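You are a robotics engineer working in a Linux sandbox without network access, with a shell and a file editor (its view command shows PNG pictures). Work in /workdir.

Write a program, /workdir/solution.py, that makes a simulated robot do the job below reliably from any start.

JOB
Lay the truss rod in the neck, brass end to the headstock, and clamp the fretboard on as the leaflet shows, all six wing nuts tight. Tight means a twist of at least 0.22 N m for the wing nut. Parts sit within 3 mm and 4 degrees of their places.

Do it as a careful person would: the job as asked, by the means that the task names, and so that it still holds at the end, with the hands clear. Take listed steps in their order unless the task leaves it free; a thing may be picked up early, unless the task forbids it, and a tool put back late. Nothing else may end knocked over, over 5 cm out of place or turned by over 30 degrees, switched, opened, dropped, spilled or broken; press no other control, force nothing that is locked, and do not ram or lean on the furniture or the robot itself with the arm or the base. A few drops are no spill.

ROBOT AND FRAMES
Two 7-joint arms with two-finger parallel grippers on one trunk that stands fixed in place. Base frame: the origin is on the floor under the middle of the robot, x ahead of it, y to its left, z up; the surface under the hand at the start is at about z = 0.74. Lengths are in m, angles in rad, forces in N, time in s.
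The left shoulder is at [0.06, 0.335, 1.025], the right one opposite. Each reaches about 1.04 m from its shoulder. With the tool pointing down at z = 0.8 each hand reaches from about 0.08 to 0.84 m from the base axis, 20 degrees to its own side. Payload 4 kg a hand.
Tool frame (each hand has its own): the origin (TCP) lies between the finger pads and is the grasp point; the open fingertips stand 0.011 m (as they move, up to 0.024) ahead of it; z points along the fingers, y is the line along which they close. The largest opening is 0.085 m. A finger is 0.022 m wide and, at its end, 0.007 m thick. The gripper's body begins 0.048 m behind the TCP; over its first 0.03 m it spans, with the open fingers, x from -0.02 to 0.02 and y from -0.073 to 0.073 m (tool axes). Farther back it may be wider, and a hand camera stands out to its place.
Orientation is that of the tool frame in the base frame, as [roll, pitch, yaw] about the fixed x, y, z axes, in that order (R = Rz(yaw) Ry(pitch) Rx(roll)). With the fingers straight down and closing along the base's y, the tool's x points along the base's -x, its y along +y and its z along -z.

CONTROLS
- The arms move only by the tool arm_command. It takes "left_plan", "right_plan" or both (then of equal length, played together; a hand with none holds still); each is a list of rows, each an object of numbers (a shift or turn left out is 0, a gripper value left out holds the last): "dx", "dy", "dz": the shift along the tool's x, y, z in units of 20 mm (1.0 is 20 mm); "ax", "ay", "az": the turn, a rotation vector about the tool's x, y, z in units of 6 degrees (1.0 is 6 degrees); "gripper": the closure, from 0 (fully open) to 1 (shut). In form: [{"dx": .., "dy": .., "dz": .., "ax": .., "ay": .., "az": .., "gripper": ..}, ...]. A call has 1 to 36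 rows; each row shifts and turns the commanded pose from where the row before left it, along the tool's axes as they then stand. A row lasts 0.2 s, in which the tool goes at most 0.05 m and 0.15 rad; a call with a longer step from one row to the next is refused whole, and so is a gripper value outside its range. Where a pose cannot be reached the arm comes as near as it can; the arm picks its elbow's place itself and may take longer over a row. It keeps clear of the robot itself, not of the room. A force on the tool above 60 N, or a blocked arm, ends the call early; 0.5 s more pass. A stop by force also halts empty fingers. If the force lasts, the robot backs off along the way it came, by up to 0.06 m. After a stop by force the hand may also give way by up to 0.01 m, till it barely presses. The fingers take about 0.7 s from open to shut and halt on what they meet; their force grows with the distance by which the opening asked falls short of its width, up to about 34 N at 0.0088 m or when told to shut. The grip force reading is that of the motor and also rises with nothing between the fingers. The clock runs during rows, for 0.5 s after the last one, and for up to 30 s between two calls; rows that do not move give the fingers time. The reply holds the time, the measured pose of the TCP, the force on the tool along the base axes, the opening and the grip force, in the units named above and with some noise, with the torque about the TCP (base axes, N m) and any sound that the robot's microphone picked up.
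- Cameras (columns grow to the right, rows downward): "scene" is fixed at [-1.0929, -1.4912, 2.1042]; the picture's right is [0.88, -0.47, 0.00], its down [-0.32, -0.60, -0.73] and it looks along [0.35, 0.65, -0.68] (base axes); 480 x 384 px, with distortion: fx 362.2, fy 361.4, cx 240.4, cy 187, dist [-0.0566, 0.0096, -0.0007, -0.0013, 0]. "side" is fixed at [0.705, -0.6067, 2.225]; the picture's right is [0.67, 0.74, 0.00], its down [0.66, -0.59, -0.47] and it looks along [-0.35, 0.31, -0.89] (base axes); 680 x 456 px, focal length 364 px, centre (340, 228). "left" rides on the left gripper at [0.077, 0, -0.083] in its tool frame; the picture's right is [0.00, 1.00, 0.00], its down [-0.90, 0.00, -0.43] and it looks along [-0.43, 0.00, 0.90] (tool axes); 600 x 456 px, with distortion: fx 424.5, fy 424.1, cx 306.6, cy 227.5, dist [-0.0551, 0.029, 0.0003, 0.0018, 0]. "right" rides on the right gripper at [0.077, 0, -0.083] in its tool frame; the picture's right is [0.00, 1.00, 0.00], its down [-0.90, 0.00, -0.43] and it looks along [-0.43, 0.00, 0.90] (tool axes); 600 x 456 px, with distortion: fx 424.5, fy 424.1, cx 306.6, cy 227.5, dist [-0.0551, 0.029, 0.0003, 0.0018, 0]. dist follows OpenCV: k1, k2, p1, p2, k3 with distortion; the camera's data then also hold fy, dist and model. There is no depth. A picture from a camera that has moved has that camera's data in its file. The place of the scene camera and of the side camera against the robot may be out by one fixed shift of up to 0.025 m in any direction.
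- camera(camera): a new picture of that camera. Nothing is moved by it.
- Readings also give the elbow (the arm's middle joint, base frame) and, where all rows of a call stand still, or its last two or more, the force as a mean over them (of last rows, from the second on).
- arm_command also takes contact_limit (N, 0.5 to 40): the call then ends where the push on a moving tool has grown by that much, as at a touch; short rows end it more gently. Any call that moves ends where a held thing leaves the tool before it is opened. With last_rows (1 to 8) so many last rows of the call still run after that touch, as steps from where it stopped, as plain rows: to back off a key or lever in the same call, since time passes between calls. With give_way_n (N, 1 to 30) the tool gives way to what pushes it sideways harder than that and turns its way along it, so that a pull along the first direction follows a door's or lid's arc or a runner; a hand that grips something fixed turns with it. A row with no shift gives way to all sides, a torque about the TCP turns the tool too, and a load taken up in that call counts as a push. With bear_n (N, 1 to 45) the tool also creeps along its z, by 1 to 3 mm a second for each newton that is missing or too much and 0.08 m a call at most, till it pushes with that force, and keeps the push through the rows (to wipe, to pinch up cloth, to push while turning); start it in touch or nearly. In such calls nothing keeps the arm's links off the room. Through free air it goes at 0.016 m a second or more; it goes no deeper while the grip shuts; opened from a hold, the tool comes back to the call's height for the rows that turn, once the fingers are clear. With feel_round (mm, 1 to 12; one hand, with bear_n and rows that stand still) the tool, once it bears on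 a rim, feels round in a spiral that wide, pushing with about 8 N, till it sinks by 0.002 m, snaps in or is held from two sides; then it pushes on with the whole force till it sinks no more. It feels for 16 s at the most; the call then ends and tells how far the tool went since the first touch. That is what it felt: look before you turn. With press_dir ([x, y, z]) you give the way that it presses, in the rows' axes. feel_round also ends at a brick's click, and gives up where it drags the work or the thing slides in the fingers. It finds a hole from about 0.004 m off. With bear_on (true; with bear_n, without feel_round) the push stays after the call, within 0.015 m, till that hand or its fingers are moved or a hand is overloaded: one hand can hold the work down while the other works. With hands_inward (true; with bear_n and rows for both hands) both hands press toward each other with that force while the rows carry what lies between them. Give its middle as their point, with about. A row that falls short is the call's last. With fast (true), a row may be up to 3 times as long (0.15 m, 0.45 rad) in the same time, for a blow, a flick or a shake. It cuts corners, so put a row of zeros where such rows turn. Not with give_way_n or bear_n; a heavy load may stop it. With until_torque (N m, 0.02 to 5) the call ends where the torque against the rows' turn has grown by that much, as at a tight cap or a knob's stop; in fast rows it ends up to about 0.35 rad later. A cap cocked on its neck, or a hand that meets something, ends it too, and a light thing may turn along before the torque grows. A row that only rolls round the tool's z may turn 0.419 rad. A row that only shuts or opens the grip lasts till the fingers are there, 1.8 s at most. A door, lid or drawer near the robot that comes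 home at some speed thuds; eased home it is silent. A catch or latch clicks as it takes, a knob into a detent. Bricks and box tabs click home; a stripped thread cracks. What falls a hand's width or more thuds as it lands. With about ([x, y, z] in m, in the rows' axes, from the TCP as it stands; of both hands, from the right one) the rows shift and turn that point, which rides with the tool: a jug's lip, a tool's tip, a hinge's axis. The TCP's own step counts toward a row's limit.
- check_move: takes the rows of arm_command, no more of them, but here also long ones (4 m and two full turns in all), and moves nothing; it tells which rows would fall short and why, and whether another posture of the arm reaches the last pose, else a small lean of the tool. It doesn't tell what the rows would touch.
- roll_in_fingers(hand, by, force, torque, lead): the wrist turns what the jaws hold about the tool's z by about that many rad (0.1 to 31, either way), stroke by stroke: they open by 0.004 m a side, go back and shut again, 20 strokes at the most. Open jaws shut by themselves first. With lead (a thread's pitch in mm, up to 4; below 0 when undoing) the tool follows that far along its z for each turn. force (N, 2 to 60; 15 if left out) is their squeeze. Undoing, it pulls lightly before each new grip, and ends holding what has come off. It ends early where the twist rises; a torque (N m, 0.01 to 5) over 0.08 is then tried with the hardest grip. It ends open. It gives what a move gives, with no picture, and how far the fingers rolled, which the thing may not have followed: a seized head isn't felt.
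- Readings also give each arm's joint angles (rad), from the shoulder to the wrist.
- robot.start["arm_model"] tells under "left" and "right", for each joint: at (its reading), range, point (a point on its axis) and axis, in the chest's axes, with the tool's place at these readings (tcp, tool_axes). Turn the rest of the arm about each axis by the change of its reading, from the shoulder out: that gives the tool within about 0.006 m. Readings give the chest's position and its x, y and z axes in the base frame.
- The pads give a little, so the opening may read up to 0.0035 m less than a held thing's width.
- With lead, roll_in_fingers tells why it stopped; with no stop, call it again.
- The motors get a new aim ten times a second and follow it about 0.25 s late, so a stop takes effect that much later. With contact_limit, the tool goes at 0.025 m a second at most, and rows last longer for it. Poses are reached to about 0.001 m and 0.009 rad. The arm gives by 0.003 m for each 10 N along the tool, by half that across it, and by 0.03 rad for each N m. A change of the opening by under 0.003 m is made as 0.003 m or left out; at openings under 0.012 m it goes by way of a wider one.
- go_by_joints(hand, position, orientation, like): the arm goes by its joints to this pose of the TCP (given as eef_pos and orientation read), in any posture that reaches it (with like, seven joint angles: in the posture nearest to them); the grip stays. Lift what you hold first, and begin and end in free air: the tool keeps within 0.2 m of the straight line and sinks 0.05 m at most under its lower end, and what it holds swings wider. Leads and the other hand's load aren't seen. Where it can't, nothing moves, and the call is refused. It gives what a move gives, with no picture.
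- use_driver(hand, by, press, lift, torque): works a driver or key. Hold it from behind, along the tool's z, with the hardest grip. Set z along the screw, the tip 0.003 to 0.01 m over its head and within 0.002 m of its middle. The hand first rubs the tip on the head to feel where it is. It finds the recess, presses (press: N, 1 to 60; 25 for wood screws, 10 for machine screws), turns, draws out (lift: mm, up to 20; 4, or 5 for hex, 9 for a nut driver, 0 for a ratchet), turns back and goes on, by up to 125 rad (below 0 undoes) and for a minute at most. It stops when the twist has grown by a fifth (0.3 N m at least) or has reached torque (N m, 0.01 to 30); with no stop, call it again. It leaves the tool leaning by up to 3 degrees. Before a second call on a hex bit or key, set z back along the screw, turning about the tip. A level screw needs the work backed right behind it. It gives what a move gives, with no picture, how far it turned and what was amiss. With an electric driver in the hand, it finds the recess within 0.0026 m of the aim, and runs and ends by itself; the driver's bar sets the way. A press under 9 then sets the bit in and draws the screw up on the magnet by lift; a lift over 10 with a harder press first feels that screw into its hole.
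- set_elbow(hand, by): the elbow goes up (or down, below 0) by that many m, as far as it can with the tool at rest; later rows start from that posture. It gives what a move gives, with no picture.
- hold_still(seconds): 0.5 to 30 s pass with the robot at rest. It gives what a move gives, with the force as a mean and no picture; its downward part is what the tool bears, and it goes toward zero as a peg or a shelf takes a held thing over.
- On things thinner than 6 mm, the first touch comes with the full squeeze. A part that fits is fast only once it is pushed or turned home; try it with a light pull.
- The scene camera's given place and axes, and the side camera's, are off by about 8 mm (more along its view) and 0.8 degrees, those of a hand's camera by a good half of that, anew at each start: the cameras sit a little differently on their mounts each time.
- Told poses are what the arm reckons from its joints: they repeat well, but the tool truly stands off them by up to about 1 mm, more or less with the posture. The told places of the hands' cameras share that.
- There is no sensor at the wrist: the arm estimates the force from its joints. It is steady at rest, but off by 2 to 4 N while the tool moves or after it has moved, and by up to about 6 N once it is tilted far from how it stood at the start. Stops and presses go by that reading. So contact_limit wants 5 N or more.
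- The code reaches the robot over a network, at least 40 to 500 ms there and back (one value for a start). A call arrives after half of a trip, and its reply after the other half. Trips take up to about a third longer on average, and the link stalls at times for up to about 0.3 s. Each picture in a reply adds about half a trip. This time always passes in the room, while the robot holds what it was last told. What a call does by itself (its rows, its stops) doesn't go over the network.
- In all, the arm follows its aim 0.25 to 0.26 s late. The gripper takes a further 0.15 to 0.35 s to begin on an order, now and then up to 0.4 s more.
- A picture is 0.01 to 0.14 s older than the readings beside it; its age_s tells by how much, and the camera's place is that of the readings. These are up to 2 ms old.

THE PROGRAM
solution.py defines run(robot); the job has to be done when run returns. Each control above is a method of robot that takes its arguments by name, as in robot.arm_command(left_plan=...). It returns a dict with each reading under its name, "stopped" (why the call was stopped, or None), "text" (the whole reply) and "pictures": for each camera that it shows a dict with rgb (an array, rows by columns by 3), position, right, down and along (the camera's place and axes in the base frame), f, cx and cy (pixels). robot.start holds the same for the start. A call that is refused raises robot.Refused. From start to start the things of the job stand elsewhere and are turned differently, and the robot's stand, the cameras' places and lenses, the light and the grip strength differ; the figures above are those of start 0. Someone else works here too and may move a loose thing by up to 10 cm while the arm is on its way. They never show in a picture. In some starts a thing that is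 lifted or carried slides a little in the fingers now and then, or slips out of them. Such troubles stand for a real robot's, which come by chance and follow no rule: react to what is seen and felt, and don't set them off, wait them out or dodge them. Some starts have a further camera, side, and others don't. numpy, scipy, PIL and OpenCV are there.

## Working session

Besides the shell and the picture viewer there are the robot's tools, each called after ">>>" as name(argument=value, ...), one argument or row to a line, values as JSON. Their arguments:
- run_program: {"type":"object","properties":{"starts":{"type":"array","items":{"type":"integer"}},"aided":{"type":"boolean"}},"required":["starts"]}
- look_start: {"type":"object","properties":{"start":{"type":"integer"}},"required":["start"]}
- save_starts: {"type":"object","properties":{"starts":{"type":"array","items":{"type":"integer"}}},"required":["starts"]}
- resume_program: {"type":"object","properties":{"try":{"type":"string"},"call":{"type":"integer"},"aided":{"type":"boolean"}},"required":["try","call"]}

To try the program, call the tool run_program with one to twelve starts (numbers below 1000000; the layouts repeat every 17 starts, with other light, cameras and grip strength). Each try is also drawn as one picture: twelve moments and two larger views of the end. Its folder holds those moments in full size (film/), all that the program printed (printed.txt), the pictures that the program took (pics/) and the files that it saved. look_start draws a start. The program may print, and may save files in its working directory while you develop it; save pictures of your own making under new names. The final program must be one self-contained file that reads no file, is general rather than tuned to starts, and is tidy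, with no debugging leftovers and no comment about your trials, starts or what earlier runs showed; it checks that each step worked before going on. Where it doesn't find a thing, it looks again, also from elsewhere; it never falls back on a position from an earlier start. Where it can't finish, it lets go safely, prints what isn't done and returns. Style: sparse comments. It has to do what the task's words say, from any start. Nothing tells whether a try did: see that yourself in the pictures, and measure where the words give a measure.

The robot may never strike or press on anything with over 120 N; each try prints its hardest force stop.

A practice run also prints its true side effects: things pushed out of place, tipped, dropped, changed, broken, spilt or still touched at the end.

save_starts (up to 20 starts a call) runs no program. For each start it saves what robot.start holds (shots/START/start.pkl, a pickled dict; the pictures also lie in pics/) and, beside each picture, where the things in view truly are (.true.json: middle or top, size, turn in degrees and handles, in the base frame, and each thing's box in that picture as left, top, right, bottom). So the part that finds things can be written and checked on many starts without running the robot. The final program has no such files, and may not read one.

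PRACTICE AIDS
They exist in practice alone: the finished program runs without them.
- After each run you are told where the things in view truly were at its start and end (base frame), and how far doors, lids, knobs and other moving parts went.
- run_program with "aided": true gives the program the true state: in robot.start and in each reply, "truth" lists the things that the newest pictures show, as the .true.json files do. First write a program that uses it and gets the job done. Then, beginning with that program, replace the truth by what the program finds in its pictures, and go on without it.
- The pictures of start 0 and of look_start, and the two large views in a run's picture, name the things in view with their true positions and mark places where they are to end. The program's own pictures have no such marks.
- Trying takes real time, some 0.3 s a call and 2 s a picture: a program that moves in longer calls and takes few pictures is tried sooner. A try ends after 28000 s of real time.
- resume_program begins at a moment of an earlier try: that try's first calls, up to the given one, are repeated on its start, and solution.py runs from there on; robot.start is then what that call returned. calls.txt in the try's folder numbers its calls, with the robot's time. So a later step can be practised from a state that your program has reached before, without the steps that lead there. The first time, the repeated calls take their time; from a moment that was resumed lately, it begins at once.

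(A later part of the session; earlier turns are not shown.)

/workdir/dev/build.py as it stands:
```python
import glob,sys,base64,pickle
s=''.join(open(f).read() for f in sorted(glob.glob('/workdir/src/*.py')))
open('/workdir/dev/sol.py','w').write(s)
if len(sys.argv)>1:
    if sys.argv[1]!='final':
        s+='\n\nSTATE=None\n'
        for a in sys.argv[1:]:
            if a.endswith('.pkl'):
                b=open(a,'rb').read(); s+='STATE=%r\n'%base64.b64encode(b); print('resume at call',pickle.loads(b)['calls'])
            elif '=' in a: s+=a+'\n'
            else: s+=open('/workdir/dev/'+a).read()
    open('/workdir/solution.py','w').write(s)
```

>>> run_program(
  starts=[157,158,159,160,161,162,163,164,165,166,167,168],
)

```text
start 157: the program ran to its end; ended at 2376 s after 1130 calls; force stops 0; side effects: none; picture: runs/088_start157/film.png
truly, at the start (base frame, m): blue truss rod middle [0.746, 0.335, 0.745], turned -92.0 degrees; slotted rosewood fretboard middle [0.679, 0.375, 0.76], turned -91.0 degrees; long maple caul middle [0.674, -0.137, 0.752], turned -89.0 degrees; brass locating pin middle [0.6, -0.242, 0.766], turned -90.0 degrees; brass locating pin middle [0.6, -0.298, 0.766], turned -90.0 degrees; red clamp bar middle [0.757, 0.033, 0.746], turned -178.0 degrees; red clamp bar middle [0.892, -0.2, 0.746], turned -130.0 degrees; red clamp bar middle [0.889, -0.343, 0.746], turned -117.0 degrees; wing nut middle [0.598, -0.445, 0.748], turned -92.0 degrees; wing nut middle [0.532, -0.235, 0.757], turned 3.0 degrees; wing nut middle [0.398, -0.244, 0.748], turned -75.0 degrees; wing nut middle [0.464, -0.416, 0.748], turned 0.0 degrees; wing nut middle [0.738, -0.12, 0.748], turned 106.0 degrees; wing nut middle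 [0.759, -0.193, 0.748], turned 56.0 degrees; wing nut board middle [0.552, -0.27, 0.75], turned -90.0 degrees; neck clamping jig middle [0.557, 0.19, 0.79], turned -90.0 degrees
truly, at the end (base frame, m): blue truss rod middle [0.557, 0.114, 0.783], turned -90.0 degrees; slotted rosewood fretboard middle [0.557, 0.105, 0.791], turned -90.0 degrees; long maple caul middle [0.557, 0.105, 0.806], turned -90.0 degrees; red clamp bar middle [0.556, -0.045, 0.824], turned -90.0 degrees; red clamp bar middle [0.557, 0.105, 0.824], turned -89.0 degrees; red clamp bar middle [0.556, 0.255, 0.824], turned -91.0 degrees; wing nut middle [0.604, 0.255, 0.84], turned 53.0 degrees; wing nut middle [0.51, -0.045, 0.84], turned 139.0 degrees; wing nut middle [0.51, 0.105, 0.84], turned -125.0 degrees; wing nut middle [0.51, 0.255, 0.84], turned 63.0 degrees; wing nut middle [0.604, -0.045, 0.84], turned 83.0 degrees; wing nut middle [0.604, 0.105, 0.84], turned 45.0 degrees; short tone bar middle [0.432, -0.608, 0.747], turned 2.0 degrees; long tone bar middle [0.442, -0.652, 0.747], turned -1.0 degrees; short brace middle [0.567, -0.564, 0.745], turned 0.0 degrees; red-marked cross brace middle [0.497, -0.698, 0.747], turned 0.0 degrees
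Setback: the wing nut slipped out of the fingers. [648]
END t=2376 calls 1130 done [1130]

start 158: the program ran to its end; ended at 2151 s after 1131 calls; force stops 0; side effects: none; picture: runs/088_start158/film.png
truly, at the start (base frame, m): blue truss rod middle [0.772, 0.327, 0.745], turned -90.0 degrees; slotted rosewood fretboard middle [0.685, 0.388, 0.76], turned -90.0 degrees; long maple caul middle [0.684, -0.15, 0.752], turned -90.0 degrees; brass locating pin middle [0.591, -0.225, 0.766], turned -89.0 degrees; brass locating pin middle [0.592, -0.281, 0.766], turned -89.0 degrees; red clamp bar middle [0.741, 0.006, 0.746], turned -3.0 degrees; red clamp bar middle [0.813, -0.14, 0.746], turned 91.0 degrees; red clamp bar middle [0.888, -0.305, 0.746], turned 143.0 degrees; wing nut middle [0.396, -0.246, 0.748], turned -1.0 degrees; wing nut middle [0.387, -0.072, 0.748], turned 78.0 degrees; wing nut middle [0.337, -0.133, 0.748], turned -15.0 degrees; wing nut middle [0.764, -0.22, 0.748], turned -138.0 degrees; wing nut middle [0.569, -0.417, 0.748], turned -123.0 degrees; wing nut middle [0.75, -0.298, 0.748], turned -122.0 degrees; wing nut board middle [0.544, -0.254, 0.75], turned -89.0 degrees; neck clamping jig middle [0.557, 0.19, 0.79], turned -90.0 degrees
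truly, at the end (base frame, m): blue truss rod middle [0.557, 0.114, 0.783], turned -90.0 degrees; slotted rosewood fretboard middle [0.556, 0.106, 0.791], turned -90.0 degrees; long maple caul middle [0.557, 0.105, 0.806], turned -90.0 degrees; red clamp bar middle [0.558, -0.045, 0.824], turned -90.0 degrees; red clamp bar middle [0.557, 0.105, 0.824], turned 90.0 degrees; red clamp bar middle [0.556, 0.256, 0.824], turned 90.0 degrees; wing nut middle [0.604, 0.105, 0.84], turned 30.0 degrees; wing nut middle [0.51, -0.045, 0.84], turned 124.0 degrees; wing nut middle [0.51, 0.105, 0.84], turned -141.0 degrees; wing nut middle [0.604, -0.045, 0.84], turned 79.0 degrees; wing nut middle [0.604, 0.255, 0.84], turned 44.0 degrees; wing nut middle [0.51, 0.255, 0.84], turned 79.0 degrees; short tone bar middle [0.432, -0.608, 0.747], turned 2.0 degrees; long tone bar middle [0.442, -0.652, 0.747], turned -1.0 degrees; red-marked cross brace middle [0.497, -0.698, 0.747], turned 0.0 degrees; amber switch tip middle [0.542, 0.785, 0.758], turned -90.0 degrees
Setback: the wing nut slipped out of the fingers. [385]
Setback: the wing nut is not where it was. [645]
END t=2151 calls 1131 done [1131]

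start 159: the program ran to its end; ended at 2340 s after 1107 calls; force stops 0; side effects: none; picture: runs/088_start159/film.png
truly, at the start (base frame, m): blue truss rod middle [0.76, 0.308, 0.745], turned -93.0 degrees; slotted rosewood fretboard middle [0.683, 0.377, 0.76], turned -87.0 degrees; long maple caul middle [0.67, -0.136, 0.752], turned -90.0 degrees; brass locating pin middle [0.596, -0.236, 0.766], turned -88.0 degrees; brass locating pin middle [0.599, -0.292, 0.766], turned -88.0 degrees; red clamp bar middle [0.754, 0.013, 0.746], turned 8.0 degrees; red clamp bar middle [0.738, -0.172, 0.746], turned -6.0 degrees; red clamp bar middle [0.839, -0.245, 0.746], turned -168.0 degrees; wing nut middle [0.388, -0.08, 0.748], turned -91.0 degrees; wing nut middle [0.776, -0.285, 0.748], turned 43.0 degrees; wing nut middle [0.568, -0.398, 0.748], turned 3.0 degrees; wing nut middle [0.498, -0.395, 0.748], turned 9.0 degrees; wing nut board middle [0.549, -0.266, 0.75], turned -88.0 degrees; neck clamping jig middle [0.557, 0.19, 0.79], turned -90.0 degrees
truly, at the end (base frame, m): blue truss rod middle [0.556, 0.114, 0.783], turned -90.0 degrees; slotted rosewood fretboard middle [0.557, 0.105, 0.791], turned -90.0 degrees; long maple caul middle [0.556, 0.105, 0.806], turned -90.0 degrees; red clamp bar middle [0.557, -0.045, 0.824], turned 90.0 degrees; red clamp bar middle [0.556, 0.105, 0.824], turned -89.0 degrees; red clamp bar middle [0.558, 0.256, 0.824], turned -90.0 degrees; wing nut middle [0.509, -0.045, 0.84], turned 125.0 degrees; wing nut middle [0.604, 0.105, 0.84], turned 22.0 degrees; wing nut middle [0.604, 0.255, 0.84], turned 38.0 degrees; wing nut middle [0.51, 0.255, 0.84], turned 84.0 degrees; wing nut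 middle [0.603, -0.045, 0.84], turned 79.0 degrees; wing nut middle [0.51, 0.105, 0.84], turned 66.0 degrees; short tone bar middle [0.432, -0.608, 0.747], turned 2.0 degrees; long tone bar middle [0.442, -0.652, 0.747], turned -1.0 degrees; short brace middle [0.567, -0.564, 0.745], turned 0.0 degrees; red-marked cross brace middle [0.497, -0.698, 0.747], turned 0.0 degrees
Setback: the wing nut is not where it was. [365]
END t=2340 calls 1107 done [1107]

start 160: the program ran to its end; ended at 2113 s after 1040 calls; force stops 0; side effects: none; picture: runs/088_start160/film.png
truly, at the start (base frame, m): blue truss rod middle [0.74, 0.205, 0.745], turned -91.0 degrees; slotted rosewood fretboard middle [0.681, 0.29, 0.76], turned -90.0 degrees; long maple caul middle [0.686, -0.235, 0.752], turned -88.0 degrees; brass locating pin middle [0.6, -0.342, 0.766], turned -90.0 degrees; brass locating pin middle [0.6, -0.398, 0.766], turned -90.0 degrees; red clamp bar middle [0.754, -0.118, 0.746], turned -3.0 degrees; red clamp bar middle [0.839, -0.243, 0.746], turned -89.0 degrees; red clamp bar middle [0.503, -0.522, 0.746], turned -88.0 degrees; wing nut middle [0.399, -0.083, 0.748], turned 151.0 degrees; wing nut middle [0.674, -0.524, 0.748], turned -59.0 degrees; wing nut middle [0.783, -0.369, 0.748], turned 70.0 degrees; wing nut middle [0.791, -0.303, 0.748], turned 160.0 degrees; wing nut middle [0.91, -0.29, 0.748], turned -156.0 degrees; neck clamping jig middle [0.557, 0.09, 0.79], turned -90.0 degrees; wing nut board middle [0.552, -0.37, 0.75], turned -90.0 degrees; fretboard rest middle [0.681, 0.29, 0.748], turned -90.0 degrees
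truly, at the end (base frame, m): blue truss rod middle [0.557, 0.014, 0.783], turned -90.0 degrees; slotted rosewood fretboard middle [0.557, 0.005, 0.791], turned -90.0 degrees; long maple caul middle [0.557, 0.006, 0.806], turned -90.0 degrees; red clamp bar middle [0.557, -0.145, 0.824], turned -90.0 degrees; red clamp bar middle [0.556, 0.005, 0.824], turned -90.0 degrees; red clamp bar middle [0.557, 0.155, 0.824], turned -90.0 degrees; wing nut middle [0.51, 0.005, 0.84], turned -114.0 degrees; wing nut middle [0.51, -0.145, 0.84], turned -57.0 degrees; wing nut middle [0.604, 0.155, 0.84], turned -152.0 degrees; wing nut middle [0.604, 0.005, 0.84], turned -159.0 degrees; wing nut middle [0.604, -0.145, 0.84], turned -113.0 degrees; wing nut middle [0.51, 0.155, 0.84], turned 70.0 degrees; short tone bar middle [0.432, -0.708, 0.747], turned 2.0 degrees; short brace middle [0.567, -0.664, 0.745], turned 0.0 degrees; long tone bar middle [0.442, -0.752, 0.747], turned -1.0 degrees; short brace middle [0.587, -0.708, 0.745], turned 3.0 degrees
END t=2112 calls 1040 done [1040]

start 161: the program ran to its end; ended at 2758 s after 1116 calls; force stops 0; side effects: none; picture: runs/088_start161/film.png
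truly, at the start (base frame, m): blue truss rod middle [0.749, 0.447, 0.745], turned -92.0 degrees; slotted rosewood fretboard middle [0.678, 0.454, 0.76], turned -89.0 degrees; long maple caul middle [0.676, -0.084, 0.752], turned -87.0 degrees; brass locating pin middle [0.592, -0.127, 0.766], turned -88.0 degrees; brass locating pin middle [0.594, -0.182, 0.766], turned -88.0 degrees; red clamp bar middle [0.752, 0.149, 0.746], turned 8.0 degrees; red clamp bar middle [0.878, -0.162, 0.746], turned 103.0 degrees; red clamp bar middle [0.9, -0.238, 0.746], turned 103.0 degrees; wing nut middle [0.809, -0.071, 0.748], turned 148.0 degrees; wing nut middle [0.358, 0.126, 0.748], turned -31.0 degrees; wing nut middle [0.47, -0.25, 0.748], turned 13.0 degrees; wing nut middle [0.6, -0.3, 0.748], turned -133.0 degrees; wing nut middle [0.75, -0.221, 0.748], turned 65.0 degrees; neck clamping jig middle [0.557, 0.29, 0.79], turned -90.0 degrees; wing nut board middle [0.545, -0.156, 0.75], turned -88.0 degrees; fretboard rest middle [0.678, 0.454, 0.748], turned -89.0 degrees
truly, at the end (base frame, m): blue truss rod middle [0.557, 0.214, 0.783], turned -90.0 degrees; slotted rosewood fretboard middle [0.556, 0.206, 0.791], turned -90.0 degrees; long maple caul middle [0.555, 0.207, 0.806], turned -90.0 degrees; red clamp bar middle [0.557, 0.054, 0.824], turned 90.0 degrees; red clamp bar middle [0.557, 0.205, 0.824], turned 89.0 degrees; red clamp bar middle [0.557, 0.355, 0.824], turned -90.0 degrees; wing nut middle [0.604, 0.055, 0.84], turned -132.0 degrees; wing nut middle [0.51, 0.205, 0.84], turned 80.0 degrees; wing nut middle [0.51, 0.055, 0.84], turned 69.0 degrees; wing nut middle [0.51, 0.355, 0.84], turned -87.0 degrees; wing nut middle [0.604, 0.355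, 0.84], turned -125.0 degrees; wing nut middle [0.604, 0.205, 0.84], turned -149.0 degrees; long tone bar middle [0.442, -0.552, 0.747], turned -1.0 degrees; short tone bar middle [0.432, -0.508, 0.747], turned 2.0 degrees; red-marked cross brace middle [0.497, -0.598, 0.747], turned 0.0 degrees; short brace middle [0.587, -0.508, 0.745], turned 3.0 degrees
Setback: the wing nut slipped out of the fingers. [859]
END t=2757 calls 1116 done [1116]

start 162: the program ran to its end; ended at 2683 s after 1207 calls; force stops 0; side effects: none; picture: runs/088_start162/film.png
truly, at the start (base frame, m): blue truss rod middle [0.752, 0.134, 0.745], turned -88.0 degrees; slotted rosewood fretboard middle [0.683, 0.141, 0.76], turned -92.0 degrees; long maple caul middle [0.685, -0.334, 0.752], turned -90.0 degrees; brass locating pin middle [0.6, -0.442, 0.766], turned -90.0 degrees; brass locating pin middle [0.6, -0.498, 0.766], turned -90.0 degrees; red clamp bar middle [0.751, -0.197, 0.746], turned 1.0 degrees; red clamp bar middle [0.769, -0.392, 0.746], turned 9.0 degrees; red clamp bar middle [0.918, -0.472, 0.746], turned 164.0 degrees; wing nut middle [0.722, -0.615, 0.748], turned 27.0 degrees; wing nut middle [0.487, -0.375, 0.75], turned -177.0 degrees; wing nut middle [0.571, -0.481, 0.757], turned -62.0 degrees; wing nut middle [0.557, -0.596, 0.748], turned 17.0 degrees; wing nut middle [0.851, -0.572, 0.748], turned 87.0 degrees; wing nut middle [0.445, -0.602, 0.748], turned 69.0 degrees; neck clamping jig middle [0.557, -0.01, 0.79], turned -90.0 degrees; wing nut board middle [0.552, -0.47, 0.75], turned -90.0 degrees
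truly, at the end (base frame, m): blue truss rod middle [0.557, -0.086, 0.783], turned -90.0 degrees; slotted rosewood fretboard middle [0.557, -0.095, 0.791], turned -90.0 degrees; long maple caul middle [0.557, -0.095, 0.806], turned -90.0 degrees; brass locating pin middle [0.569, 0.1, 0.792], turned -30.0 degrees; red clamp bar middle [0.558, -0.245, 0.824], turned -90.0 degrees; red clamp bar middle [0.557, -0.094, 0.824], turned 90.0 degrees; red clamp bar middle [0.556, 0.055, 0.824], turned 89.0 degrees; wing nut middle [0.51, 0.055, 0.84], turned 62.0 degrees; wing nut middle [0.51, -0.095, 0.84], turned 123.0 degrees; wing nut middle [0.604, 0.055, 0.84], turned -154.0 degrees; hardware board middle [0.562, 0.635, 0.75], turned -90.0 degrees; wing nut board middle [0.554, -0.469, 0.75], turned -89.0 degrees; short tone bar middle [0.432, -0.808, 0.747], turned 2.0 degrees; long tone bar middle [0.442, -0.852, 0.747], turned -1.0 degrees; red-marked cross brace middle [0.497, -0.898, 0.747], turned 0.0 degrees
Setback: the right hand was stopped on its way: the arm fell short. [262]
Setback: the clamp bar slipped out of the fingers. [361]
END t=2683 calls 1207 done [1207]

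start 163: the program ran to its end; ended at 2264 s after 1037 calls; force stops 0; side effects: none; picture: runs/088_start163/film.png
truly, at the start (base frame, m): blue truss rod middle [0.761, 0.236, 0.745], turned -89.0 degrees; slotted rosewood fretboard middle [0.69, 0.275, 0.76], turned -86.0 degrees; long maple caul middle [0.668, -0.257, 0.752], turned -91.0 degrees; brass locating pin middle [0.582, -0.336, 0.766], turned -87.0 degrees; brass locating pin middle [0.584, -0.392, 0.766], turned -87.0 degrees; red clamp bar middle [0.754, -0.082, 0.746], turned -3.0 degrees; red clamp bar middle [0.919, -0.335, 0.746], turned -35.0 degrees; red clamp bar middle [0.548, -0.504, 0.746], turned 78.0 degrees; wing nut middle [0.409, -0.048, 0.748], turned -178.0 degrees; wing nut middle [0.363, -0.305, 0.748], turned 60.0 degrees; wing nut middle [0.797, -0.289, 0.748], turned -64.0 degrees; wing nut middle [0.738, -0.237, 0.748], turned 134.0 degrees; wing nut middle [0.734, -0.329, 0.748], turned -72.0 degrees; wing nut board middle [0.535, -0.367, 0.75], turned -87.0 degrees; neck clamping jig middle [0.557, 0.09, 0.79], turned -90.0 degrees; short brace middle [0.567, -0.664, 0.745], turned 0.0 degrees
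truly, at the end (base frame, m): blue truss rod middle [0.556, 0.014, 0.783], turned -90.0 degrees; slotted rosewood fretboard middle [0.557, 0.004, 0.791], turned -90.0 degrees; long maple caul middle [0.557, 0.005, 0.806], turned -90.0 degrees; red clamp bar middle [0.557, -0.146, 0.824], turned -90.0 degrees; red clamp bar middle [0.557, 0.005, 0.824], turned -91.0 degrees; red clamp bar middle [0.557, 0.155, 0.824], turned 89.0 degrees; wing nut middle [0.51, 0.005, 0.84], turned -122.0 degrees; wing nut middle [0.51, -0.145, 0.84], turned 114.0 degrees; wing nut middle [0.51, 0.155, 0.84], turned -108.0 degrees; wing nut middle [0.604, 0.005, 0.84], turned -148.0 degrees; wing nut middle [0.604, -0.145, 0.84], turned 71.0 degrees; wing nut middle [0.604, 0.155, 0.84], turned -134.0 degrees; short tone bar middle [0.432, -0.708, 0.747], turned 2.0 degrees; short brace middle [0.567, -0.664, 0.745], turned 0.0 degrees; long tone bar middle [0.442, -0.752, 0.747], turned -1.0 degrees; short brace middle [0.587, -0.708, 0.745], turned 3.0 degrees
Setback: the wing nut is not where it was. [400]
END t=2263 calls 1037 done [1037]

start 164: the program ran to its end; ended at 2183 s after 1107 calls; force stops 0; side effects: none; picture: runs/088_start164/film.png
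truly, at the start (base frame, m): blue truss rod middle [0.758, 0.321, 0.745], turned -92.0 degrees; slotted rosewood fretboard middle [0.691, 0.347, 0.76], turned -87.0 degrees; long maple caul middle [0.68, -0.139, 0.752], turned -90.0 degrees; brass locating pin middle [0.579, -0.247, 0.766], turned -85.0 degrees; brass locating pin middle [0.584, -0.303, 0.766], turned -85.0 degrees; red clamp bar middle [0.751, 0.024, 0.746], turned -8.0 degrees; red clamp bar middle [0.747, -0.162, 0.746], turned -9.0 degrees; red clamp bar middle [0.745, -0.344, 0.746], turned -1.0 degrees; wing nut middle [0.906, -0.16, 0.748], turned -153.0 degrees; wing nut middle [0.486, -0.253, 0.757], turned -19.0 degrees; wing nut middle [0.377, -0.428, 0.748], turned 42.0 degrees; wing nut middle [0.656, -0.434, 0.748], turned 124.0 degrees; wing nut middle [0.908, -0.348, 0.748], turned -79.0 degrees; wing nut middle [0.592, -0.202, 0.757], turned 160.0 degrees; wing nut board middle [0.534, -0.28, 0.75], turned -85.0 degrees; neck clamping jig middle [0.557, 0.19, 0.79], turned -90.0 degrees
truly, at the end (base frame, m): blue truss rod middle [0.557, 0.114, 0.783], turned -90.0 degrees; slotted rosewood fretboard middle [0.557, 0.105, 0.791], turned -90.0 degrees; long maple caul middle [0.557, 0.105, 0.806], turned -90.0 degrees; red clamp bar middle [0.557, -0.044, 0.824], turned -90.0 degrees; red clamp bar middle [0.556, 0.105, 0.824], turned -90.0 degrees; red clamp bar middle [0.557, 0.255, 0.824], turned -90.0 degrees; wing nut middle [0.51, 0.105, 0.84], turned 56.0 degrees; wing nut middle [0.604, -0.045, 0.84], turned 84.0 degrees; wing nut middle [0.51, 0.255, 0.84], turned 90.0 degrees; wing nut middle [0.604, 0.105, 0.84], turned 25.0 degrees; wing nut middle [0.604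, 0.255, 0.84], turned 37.0 degrees; wing nut middle [0.51, -0.045, 0.84], turned 134.0 degrees; short tone bar middle [0.432, -0.608, 0.747], turned 2.0 degrees; long tone bar middle [0.442, -0.652, 0.747], turned -1.0 degrees; short brace middle [0.567, -0.564, 0.745], turned 0.0 degrees; red-marked cross brace middle [0.497, -0.698, 0.747], turned 0.0 degrees
END t=2183 calls 1107 done [1107]

start 165: the program ran to its end; ended at 2334 s after 1063 calls; force stops 0; side effects: none; picture: runs/088_start165/film.png
truly, at the start (base frame, m): blue truss rod middle [0.765, 0.197, 0.745], turned -90.0 degrees; slotted rosewood fretboard middle [0.702, 0.203, 0.76], turned -87.0 degrees; long maple caul middle [0.68, -0.351, 0.752], turned -89.0 degrees; brass locating pin middle [0.594, -0.373, 0.766], turned -88.0 degrees; brass locating pin middle [0.596, -0.429, 0.766], turned -88.0 degrees; red clamp bar middle [0.741, -0.135, 0.746], turned 179.0 degrees; red clamp bar middle [0.896, -0.381, 0.746], turned -50.0 degrees; red clamp bar middle [0.749, -0.465, 0.746], turned 4.0 degrees; wing nut middle [0.422, -0.346, 0.748], turned 79.0 degrees; wing nut middle [0.901, -0.469, 0.748], turned 89.0 degrees; wing nut middle [0.554, -0.567, 0.748], turned -87.0 degrees; wing nut middle [0.757, -0.354, 0.748], turned 0.0 degrees; neck clamping jig middle [0.557, 0.04, 0.79], turned -90.0 degrees; wing nut board middle [0.547, -0.402, 0.75], turned -88.0 degrees; fretboard rest middle [0.702, 0.203, 0.748], turned -87.0 degrees; leaflet middle [0.891, -0.045, 0.873], turned -90.0 degrees
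truly, at the end (base frame, m): blue truss rod middle [0.557, -0.036, 0.783], turned -90.0 degrees; slotted rosewood fretboard middle [0.557, -0.045, 0.791], turned -90.0 degrees; long maple caul middle [0.557, -0.044, 0.806], turned 90.0 degrees; brass locating pin middle [0.569, 0.15, 0.792], turned -30.0 degrees; red clamp bar middle [0.557, -0.195, 0.824], turned 90.0 degrees; red clamp bar middle [0.556, 0.106, 0.824], turned -90.0 degrees; red clamp bar middle [0.557, -0.045, 0.824], turned 89.0 degrees; wing nut middle [0.604, 0.105, 0.84], turned 25.0 degrees; wing nut middle [0.51, 0.105, 0.84], turned 68.0 degrees; hardware board middle [0.562, 0.685, 0.75], turned -90.0 degrees; short tone bar middle [0.432, -0.758, 0.747], turned 2.0 degrees; wing nut board middle [0.546, -0.4, 0.75], turned -88.0 degrees; long tone bar middle [0.442, -0.802, 0.747], turned -1.0 degrees; red-marked cross brace middle [0.497, -0.848, 0.747], turned 0.0 degrees
Setback: the pin slipped out of the fingers. [152]
END t=2334 calls 1063 done [1063]

start 166: the program ran to its end; ended at 2015 s after 966 calls; force stops 0; side effects: none; picture: runs/088_start166/film.png
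truly, at the start (base frame, m): blue truss rod middle [0.774, 0.214, 0.745], turned -91.0 degrees; slotted rosewood fretboard middle [0.687, 0.204, 0.76], turned -89.0 degrees; long maple caul middle [0.69, -0.348, 0.752], turned -92.0 degrees; brass locating pin middle [0.6, -0.392, 0.766], turned -90.0 degrees; brass locating pin middle [0.6, -0.448, 0.766], turned -90.0 degrees; red clamp bar middle [0.758, -0.104, 0.746], turned 6.0 degrees; red clamp bar middle [0.842, -0.372, 0.746], turned 112.0 degrees; red clamp bar middle [0.866, -0.452, 0.746], turned 98.0 degrees; wing nut middle [0.386, -0.14, 0.748], turned -92.0 degrees; wing nut middle [0.324, -0.333, 0.748], turned 141.0 degrees; wing nut middle [0.528, -0.597, 0.748], turned 76.0 degrees; wing nut middle [0.426, -0.353, 0.748], turned -110.0 degrees; wing nut middle [0.616, -0.537, 0.748], turned 95.0 degrees; wing nut middle [0.352, -0.441, 0.748], turned 60.0 degrees; neck clamping jig middle [0.557, 0.04, 0.79], turned -90.0 degrees; wing nut board middle [0.552, -0.42, 0.75], turned -90.0 degrees
truly, at the end (base frame, m): slotted rosewood fretboard middle [0.557, -0.045, 0.791], turned -90.0 degrees; long maple caul middle [0.557, -0.044, 0.806], turned -90.0 degrees; brass locating pin middle [0.569, 0.15, 0.792], turned -56.0 degrees; red clamp bar middle [0.557, -0.194, 0.824], turned -91.0 degrees; red clamp bar middle [0.557, -0.044, 0.824], turned 90.0 degrees; red clamp bar middle [0.557, 0.105, 0.824], turned 90.0 degrees; wing nut middle [0.604, 0.105, 0.84], turned 23.0 degrees; wing nut middle [0.51, 0.105, 0.84], turned 68.0 degrees; hardware board middle [0.562, 0.685, 0.75], turned -90.0 degrees; wing nut board middle [0.552, -0.42, 0.75], turned -90.0 degrees; short tone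 bar middle [0.432, -0.758, 0.747], turned 2.0 degrees; short brace middle [0.567, -0.714, 0.745], turned 0.0 degrees; long tone bar middle [0.442, -0.802, 0.747], turned -1.0 degrees; short brace middle [0.587, -0.758, 0.745], turned 3.0 degrees; red-marked cross brace middle [0.497, -0.848, 0.747], turned 0.0 degrees; short brace middle [0.607, -0.802, 0.745], turned -2.0 degrees
END t=2015 calls 966 done [966]

start 167: the program ran to its end; ended at 2412 s after 1185 calls; force stops 0; side effects: none; picture: runs/088_start167/film.png
truly, at the start (base frame, m): blue truss rod middle [0.759, 0.336, 0.745], turned -88.0 degrees; slotted rosewood fretboard middle [0.684, 0.377, 0.76], turned -94.0 degrees; long maple caul middle [0.689, -0.146, 0.752], turned -93.0 degrees; brass locating pin middle [0.584, -0.244, 0.766], turned -85.0 degrees; brass locating pin middle [0.589, -0.3, 0.766], turned -85.0 degrees; red clamp bar middle [0.757, 0.01, 0.746], turned 0.0 degrees; red clamp bar middle [0.757, -0.145, 0.746], turned 0.0 degrees; red clamp bar middle [0.836, -0.226, 0.746], turned -34.0 degrees; wing nut middle [0.489, -0.405, 0.748], turned 160.0 degrees; wing nut middle [0.587, -0.18, 0.75], turned 15.0 degrees; wing nut middle [0.57, -0.372, 0.748], turned 35.0 degrees; wing nut middle [0.757, -0.352, 0.748], turned -93.0 degrees; wing nut middle [0.351, -0.322, 0.748], turned 16.0 degrees; wing nut middle [0.431, -0.15, 0.748], turned 13.0 degrees; wing nut board middle [0.539, -0.276, 0.75], turned -85.0 degrees; neck clamping jig middle [0.557, 0.19, 0.79], turned -90.0 degrees
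truly, at the end (base frame, m): blue truss rod middle [0.557, 0.114, 0.783], turned -90.0 degrees; slotted rosewood fretboard middle [0.557, 0.105, 0.791], turned -90.0 degrees; long maple caul middle [0.558, 0.106, 0.806], turned -90.0 degrees; red clamp bar middle [0.558, -0.045, 0.824], turned -90.0 degrees; red clamp bar middle [0.557, 0.106, 0.824], turned -90.0 degrees; red clamp bar middle [0.558, 0.255, 0.824], turned -90.0 degrees; wing nut middle [0.604, 0.255, 0.84], turned 63.0 degrees; wing nut middle [0.604, -0.045, 0.84], turned 80.0 degrees; wing nut middle [0.604, 0.105, 0.84], turned 42.0 degrees; wing nut middle [0.51, 0.255, 0.84], turned 94.0 degrees; wing nut middle [0.51, 0.105, 0.84], turned 77.0 degrees; wing nut middle [0.51, -0.045, 0.84], turned 120.0 degrees; short tone bar middle [0.432, -0.608, 0.747], turned 2.0 degrees; long tone bar middle [0.442, -0.652, 0.747], turned -1.0 degrees; short brace middle [0.567, -0.564, 0.745], turned 0.0 degrees; red-marked cross brace middle [0.497, -0.698, 0.747], turned 0.0 degrees
Setback: the wing nut slipped out of the fingers. [563]
Setback: the wing nut slipped out of the fingers. [644]
END t=2411 calls 1185 done [1185]

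start 168: the program ran to its end; ended at 2167 s after 1060 calls; force stops 0; side effects: none; picture: runs/088_start168/film.png
truly, at the start (base frame, m): blue truss rod middle [0.762, 0.235, 0.745], turned -90.0 degrees; slotted rosewood fretboard middle [0.699, 0.291, 0.76], turned -86.0 degrees; long maple caul middle [0.681, -0.285, 0.752], turned -93.0 degrees; brass locating pin middle [0.6, -0.342, 0.766], turned -90.0 degrees; brass locating pin middle [0.6, -0.398, 0.766], turned -90.0 degrees; red clamp bar middle [0.75, -0.129, 0.746], turned 1.0 degrees; red clamp bar middle [0.799, -0.326, 0.746], turned -65.0 degrees; red clamp bar middle [0.915, -0.38, 0.746], turned -176.0 degrees; wing nut middle [0.438, -0.323, 0.748], turned -172.0 degrees; wing nut middle [0.781, -0.241, 0.748], turned 167.0 degrees; wing nut middle [0.396, -0.433, 0.748], turned -169.0 degrees; wing nut middle [0.584, -0.296, 0.757], turned -87.0 degrees; wing nut middle [0.53, -0.293, 0.757], turned -97.0 degrees; wing nut board middle [0.552, -0.37, 0.75], turned -90.0 degrees; neck clamping jig middle [0.557, 0.09, 0.79], turned -90.0 degrees; short brace middle [0.567, -0.664, 0.745], turned 0.0 degrees
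truly, at the end (base frame, m): blue truss rod middle [0.557, 0.014, 0.783], turned -90.0 degrees; slotted rosewood fretboard middle [0.557, 0.005, 0.791], turned -90.0 degrees; long maple caul middle [0.557, 0.005, 0.806], turned -90.0 degrees; red clamp bar middle [0.557, -0.145, 0.824], turned -90.0 degrees; red clamp bar middle [0.557, 0.006, 0.824], turned -91.0 degrees; red clamp bar middle [0.557, 0.155, 0.824], turned -89.0 degrees; wing nut middle [0.51, 0.155, 0.84], turned 87.0 degrees; wing nut middle [0.604, 0.005, 0.84], turned 6.0 degrees; wing nut middle [0.604, 0.155, 0.84], turned 28.0 degrees; wing nut middle [0.604, -0.145, 0.84], turned 76.0 degrees; wing nut middle [0.51, 0.005, 0.84], turned 66.0 degrees; wing nut middle [0.51, -0.145, 0.84], turned 128.0 degrees; short tone bar middle [0.432, -0.708, 0.747], turned 2.0 degrees; long tone bar middle [0.442, -0.752, 0.747], turned -1.0 degrees; hardware board middle [0.562, 0.735, 0.75], turned -90.0 degrees; wing nut board middle [0.552, -0.37, 0.75], turned -90.0 degrees
END t=2167 calls 1060 done [1060]
```

```bash
cd /workdir && ls; cd dev && python3 audit.py 088
```

```text
__pycache__
data
dev
pics
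runs
shots
solution.py
src
start0
view
088_start158 matched, unmoved, median mm: (58, 32, 0.0)
088_start164 matched, unmoved, median mm: (52, 32, 0.0)
12 tries, 2 doubtful
```

```bash
cd /workdir && python3 dev/build.py final && wc solution.py && awk 'length>120' solution.py | wc -l && grep -n "open(\|pickle\|truth\|imwrite\|np.save\|np.load" solution.py; grep -n "print(" solution.py; python3 -m pyflakes solution.py 2>&1 | head
```

```text
  2198  14170 110447 solution.py
0
2178:                print(f"Setback: {trouble}.")
2198:    print(f"Not done: {', '.join(dict.fromkeys(name for name, _ in steps))}." if steps else "Done.")
python3.13: No module named pyflakes
```

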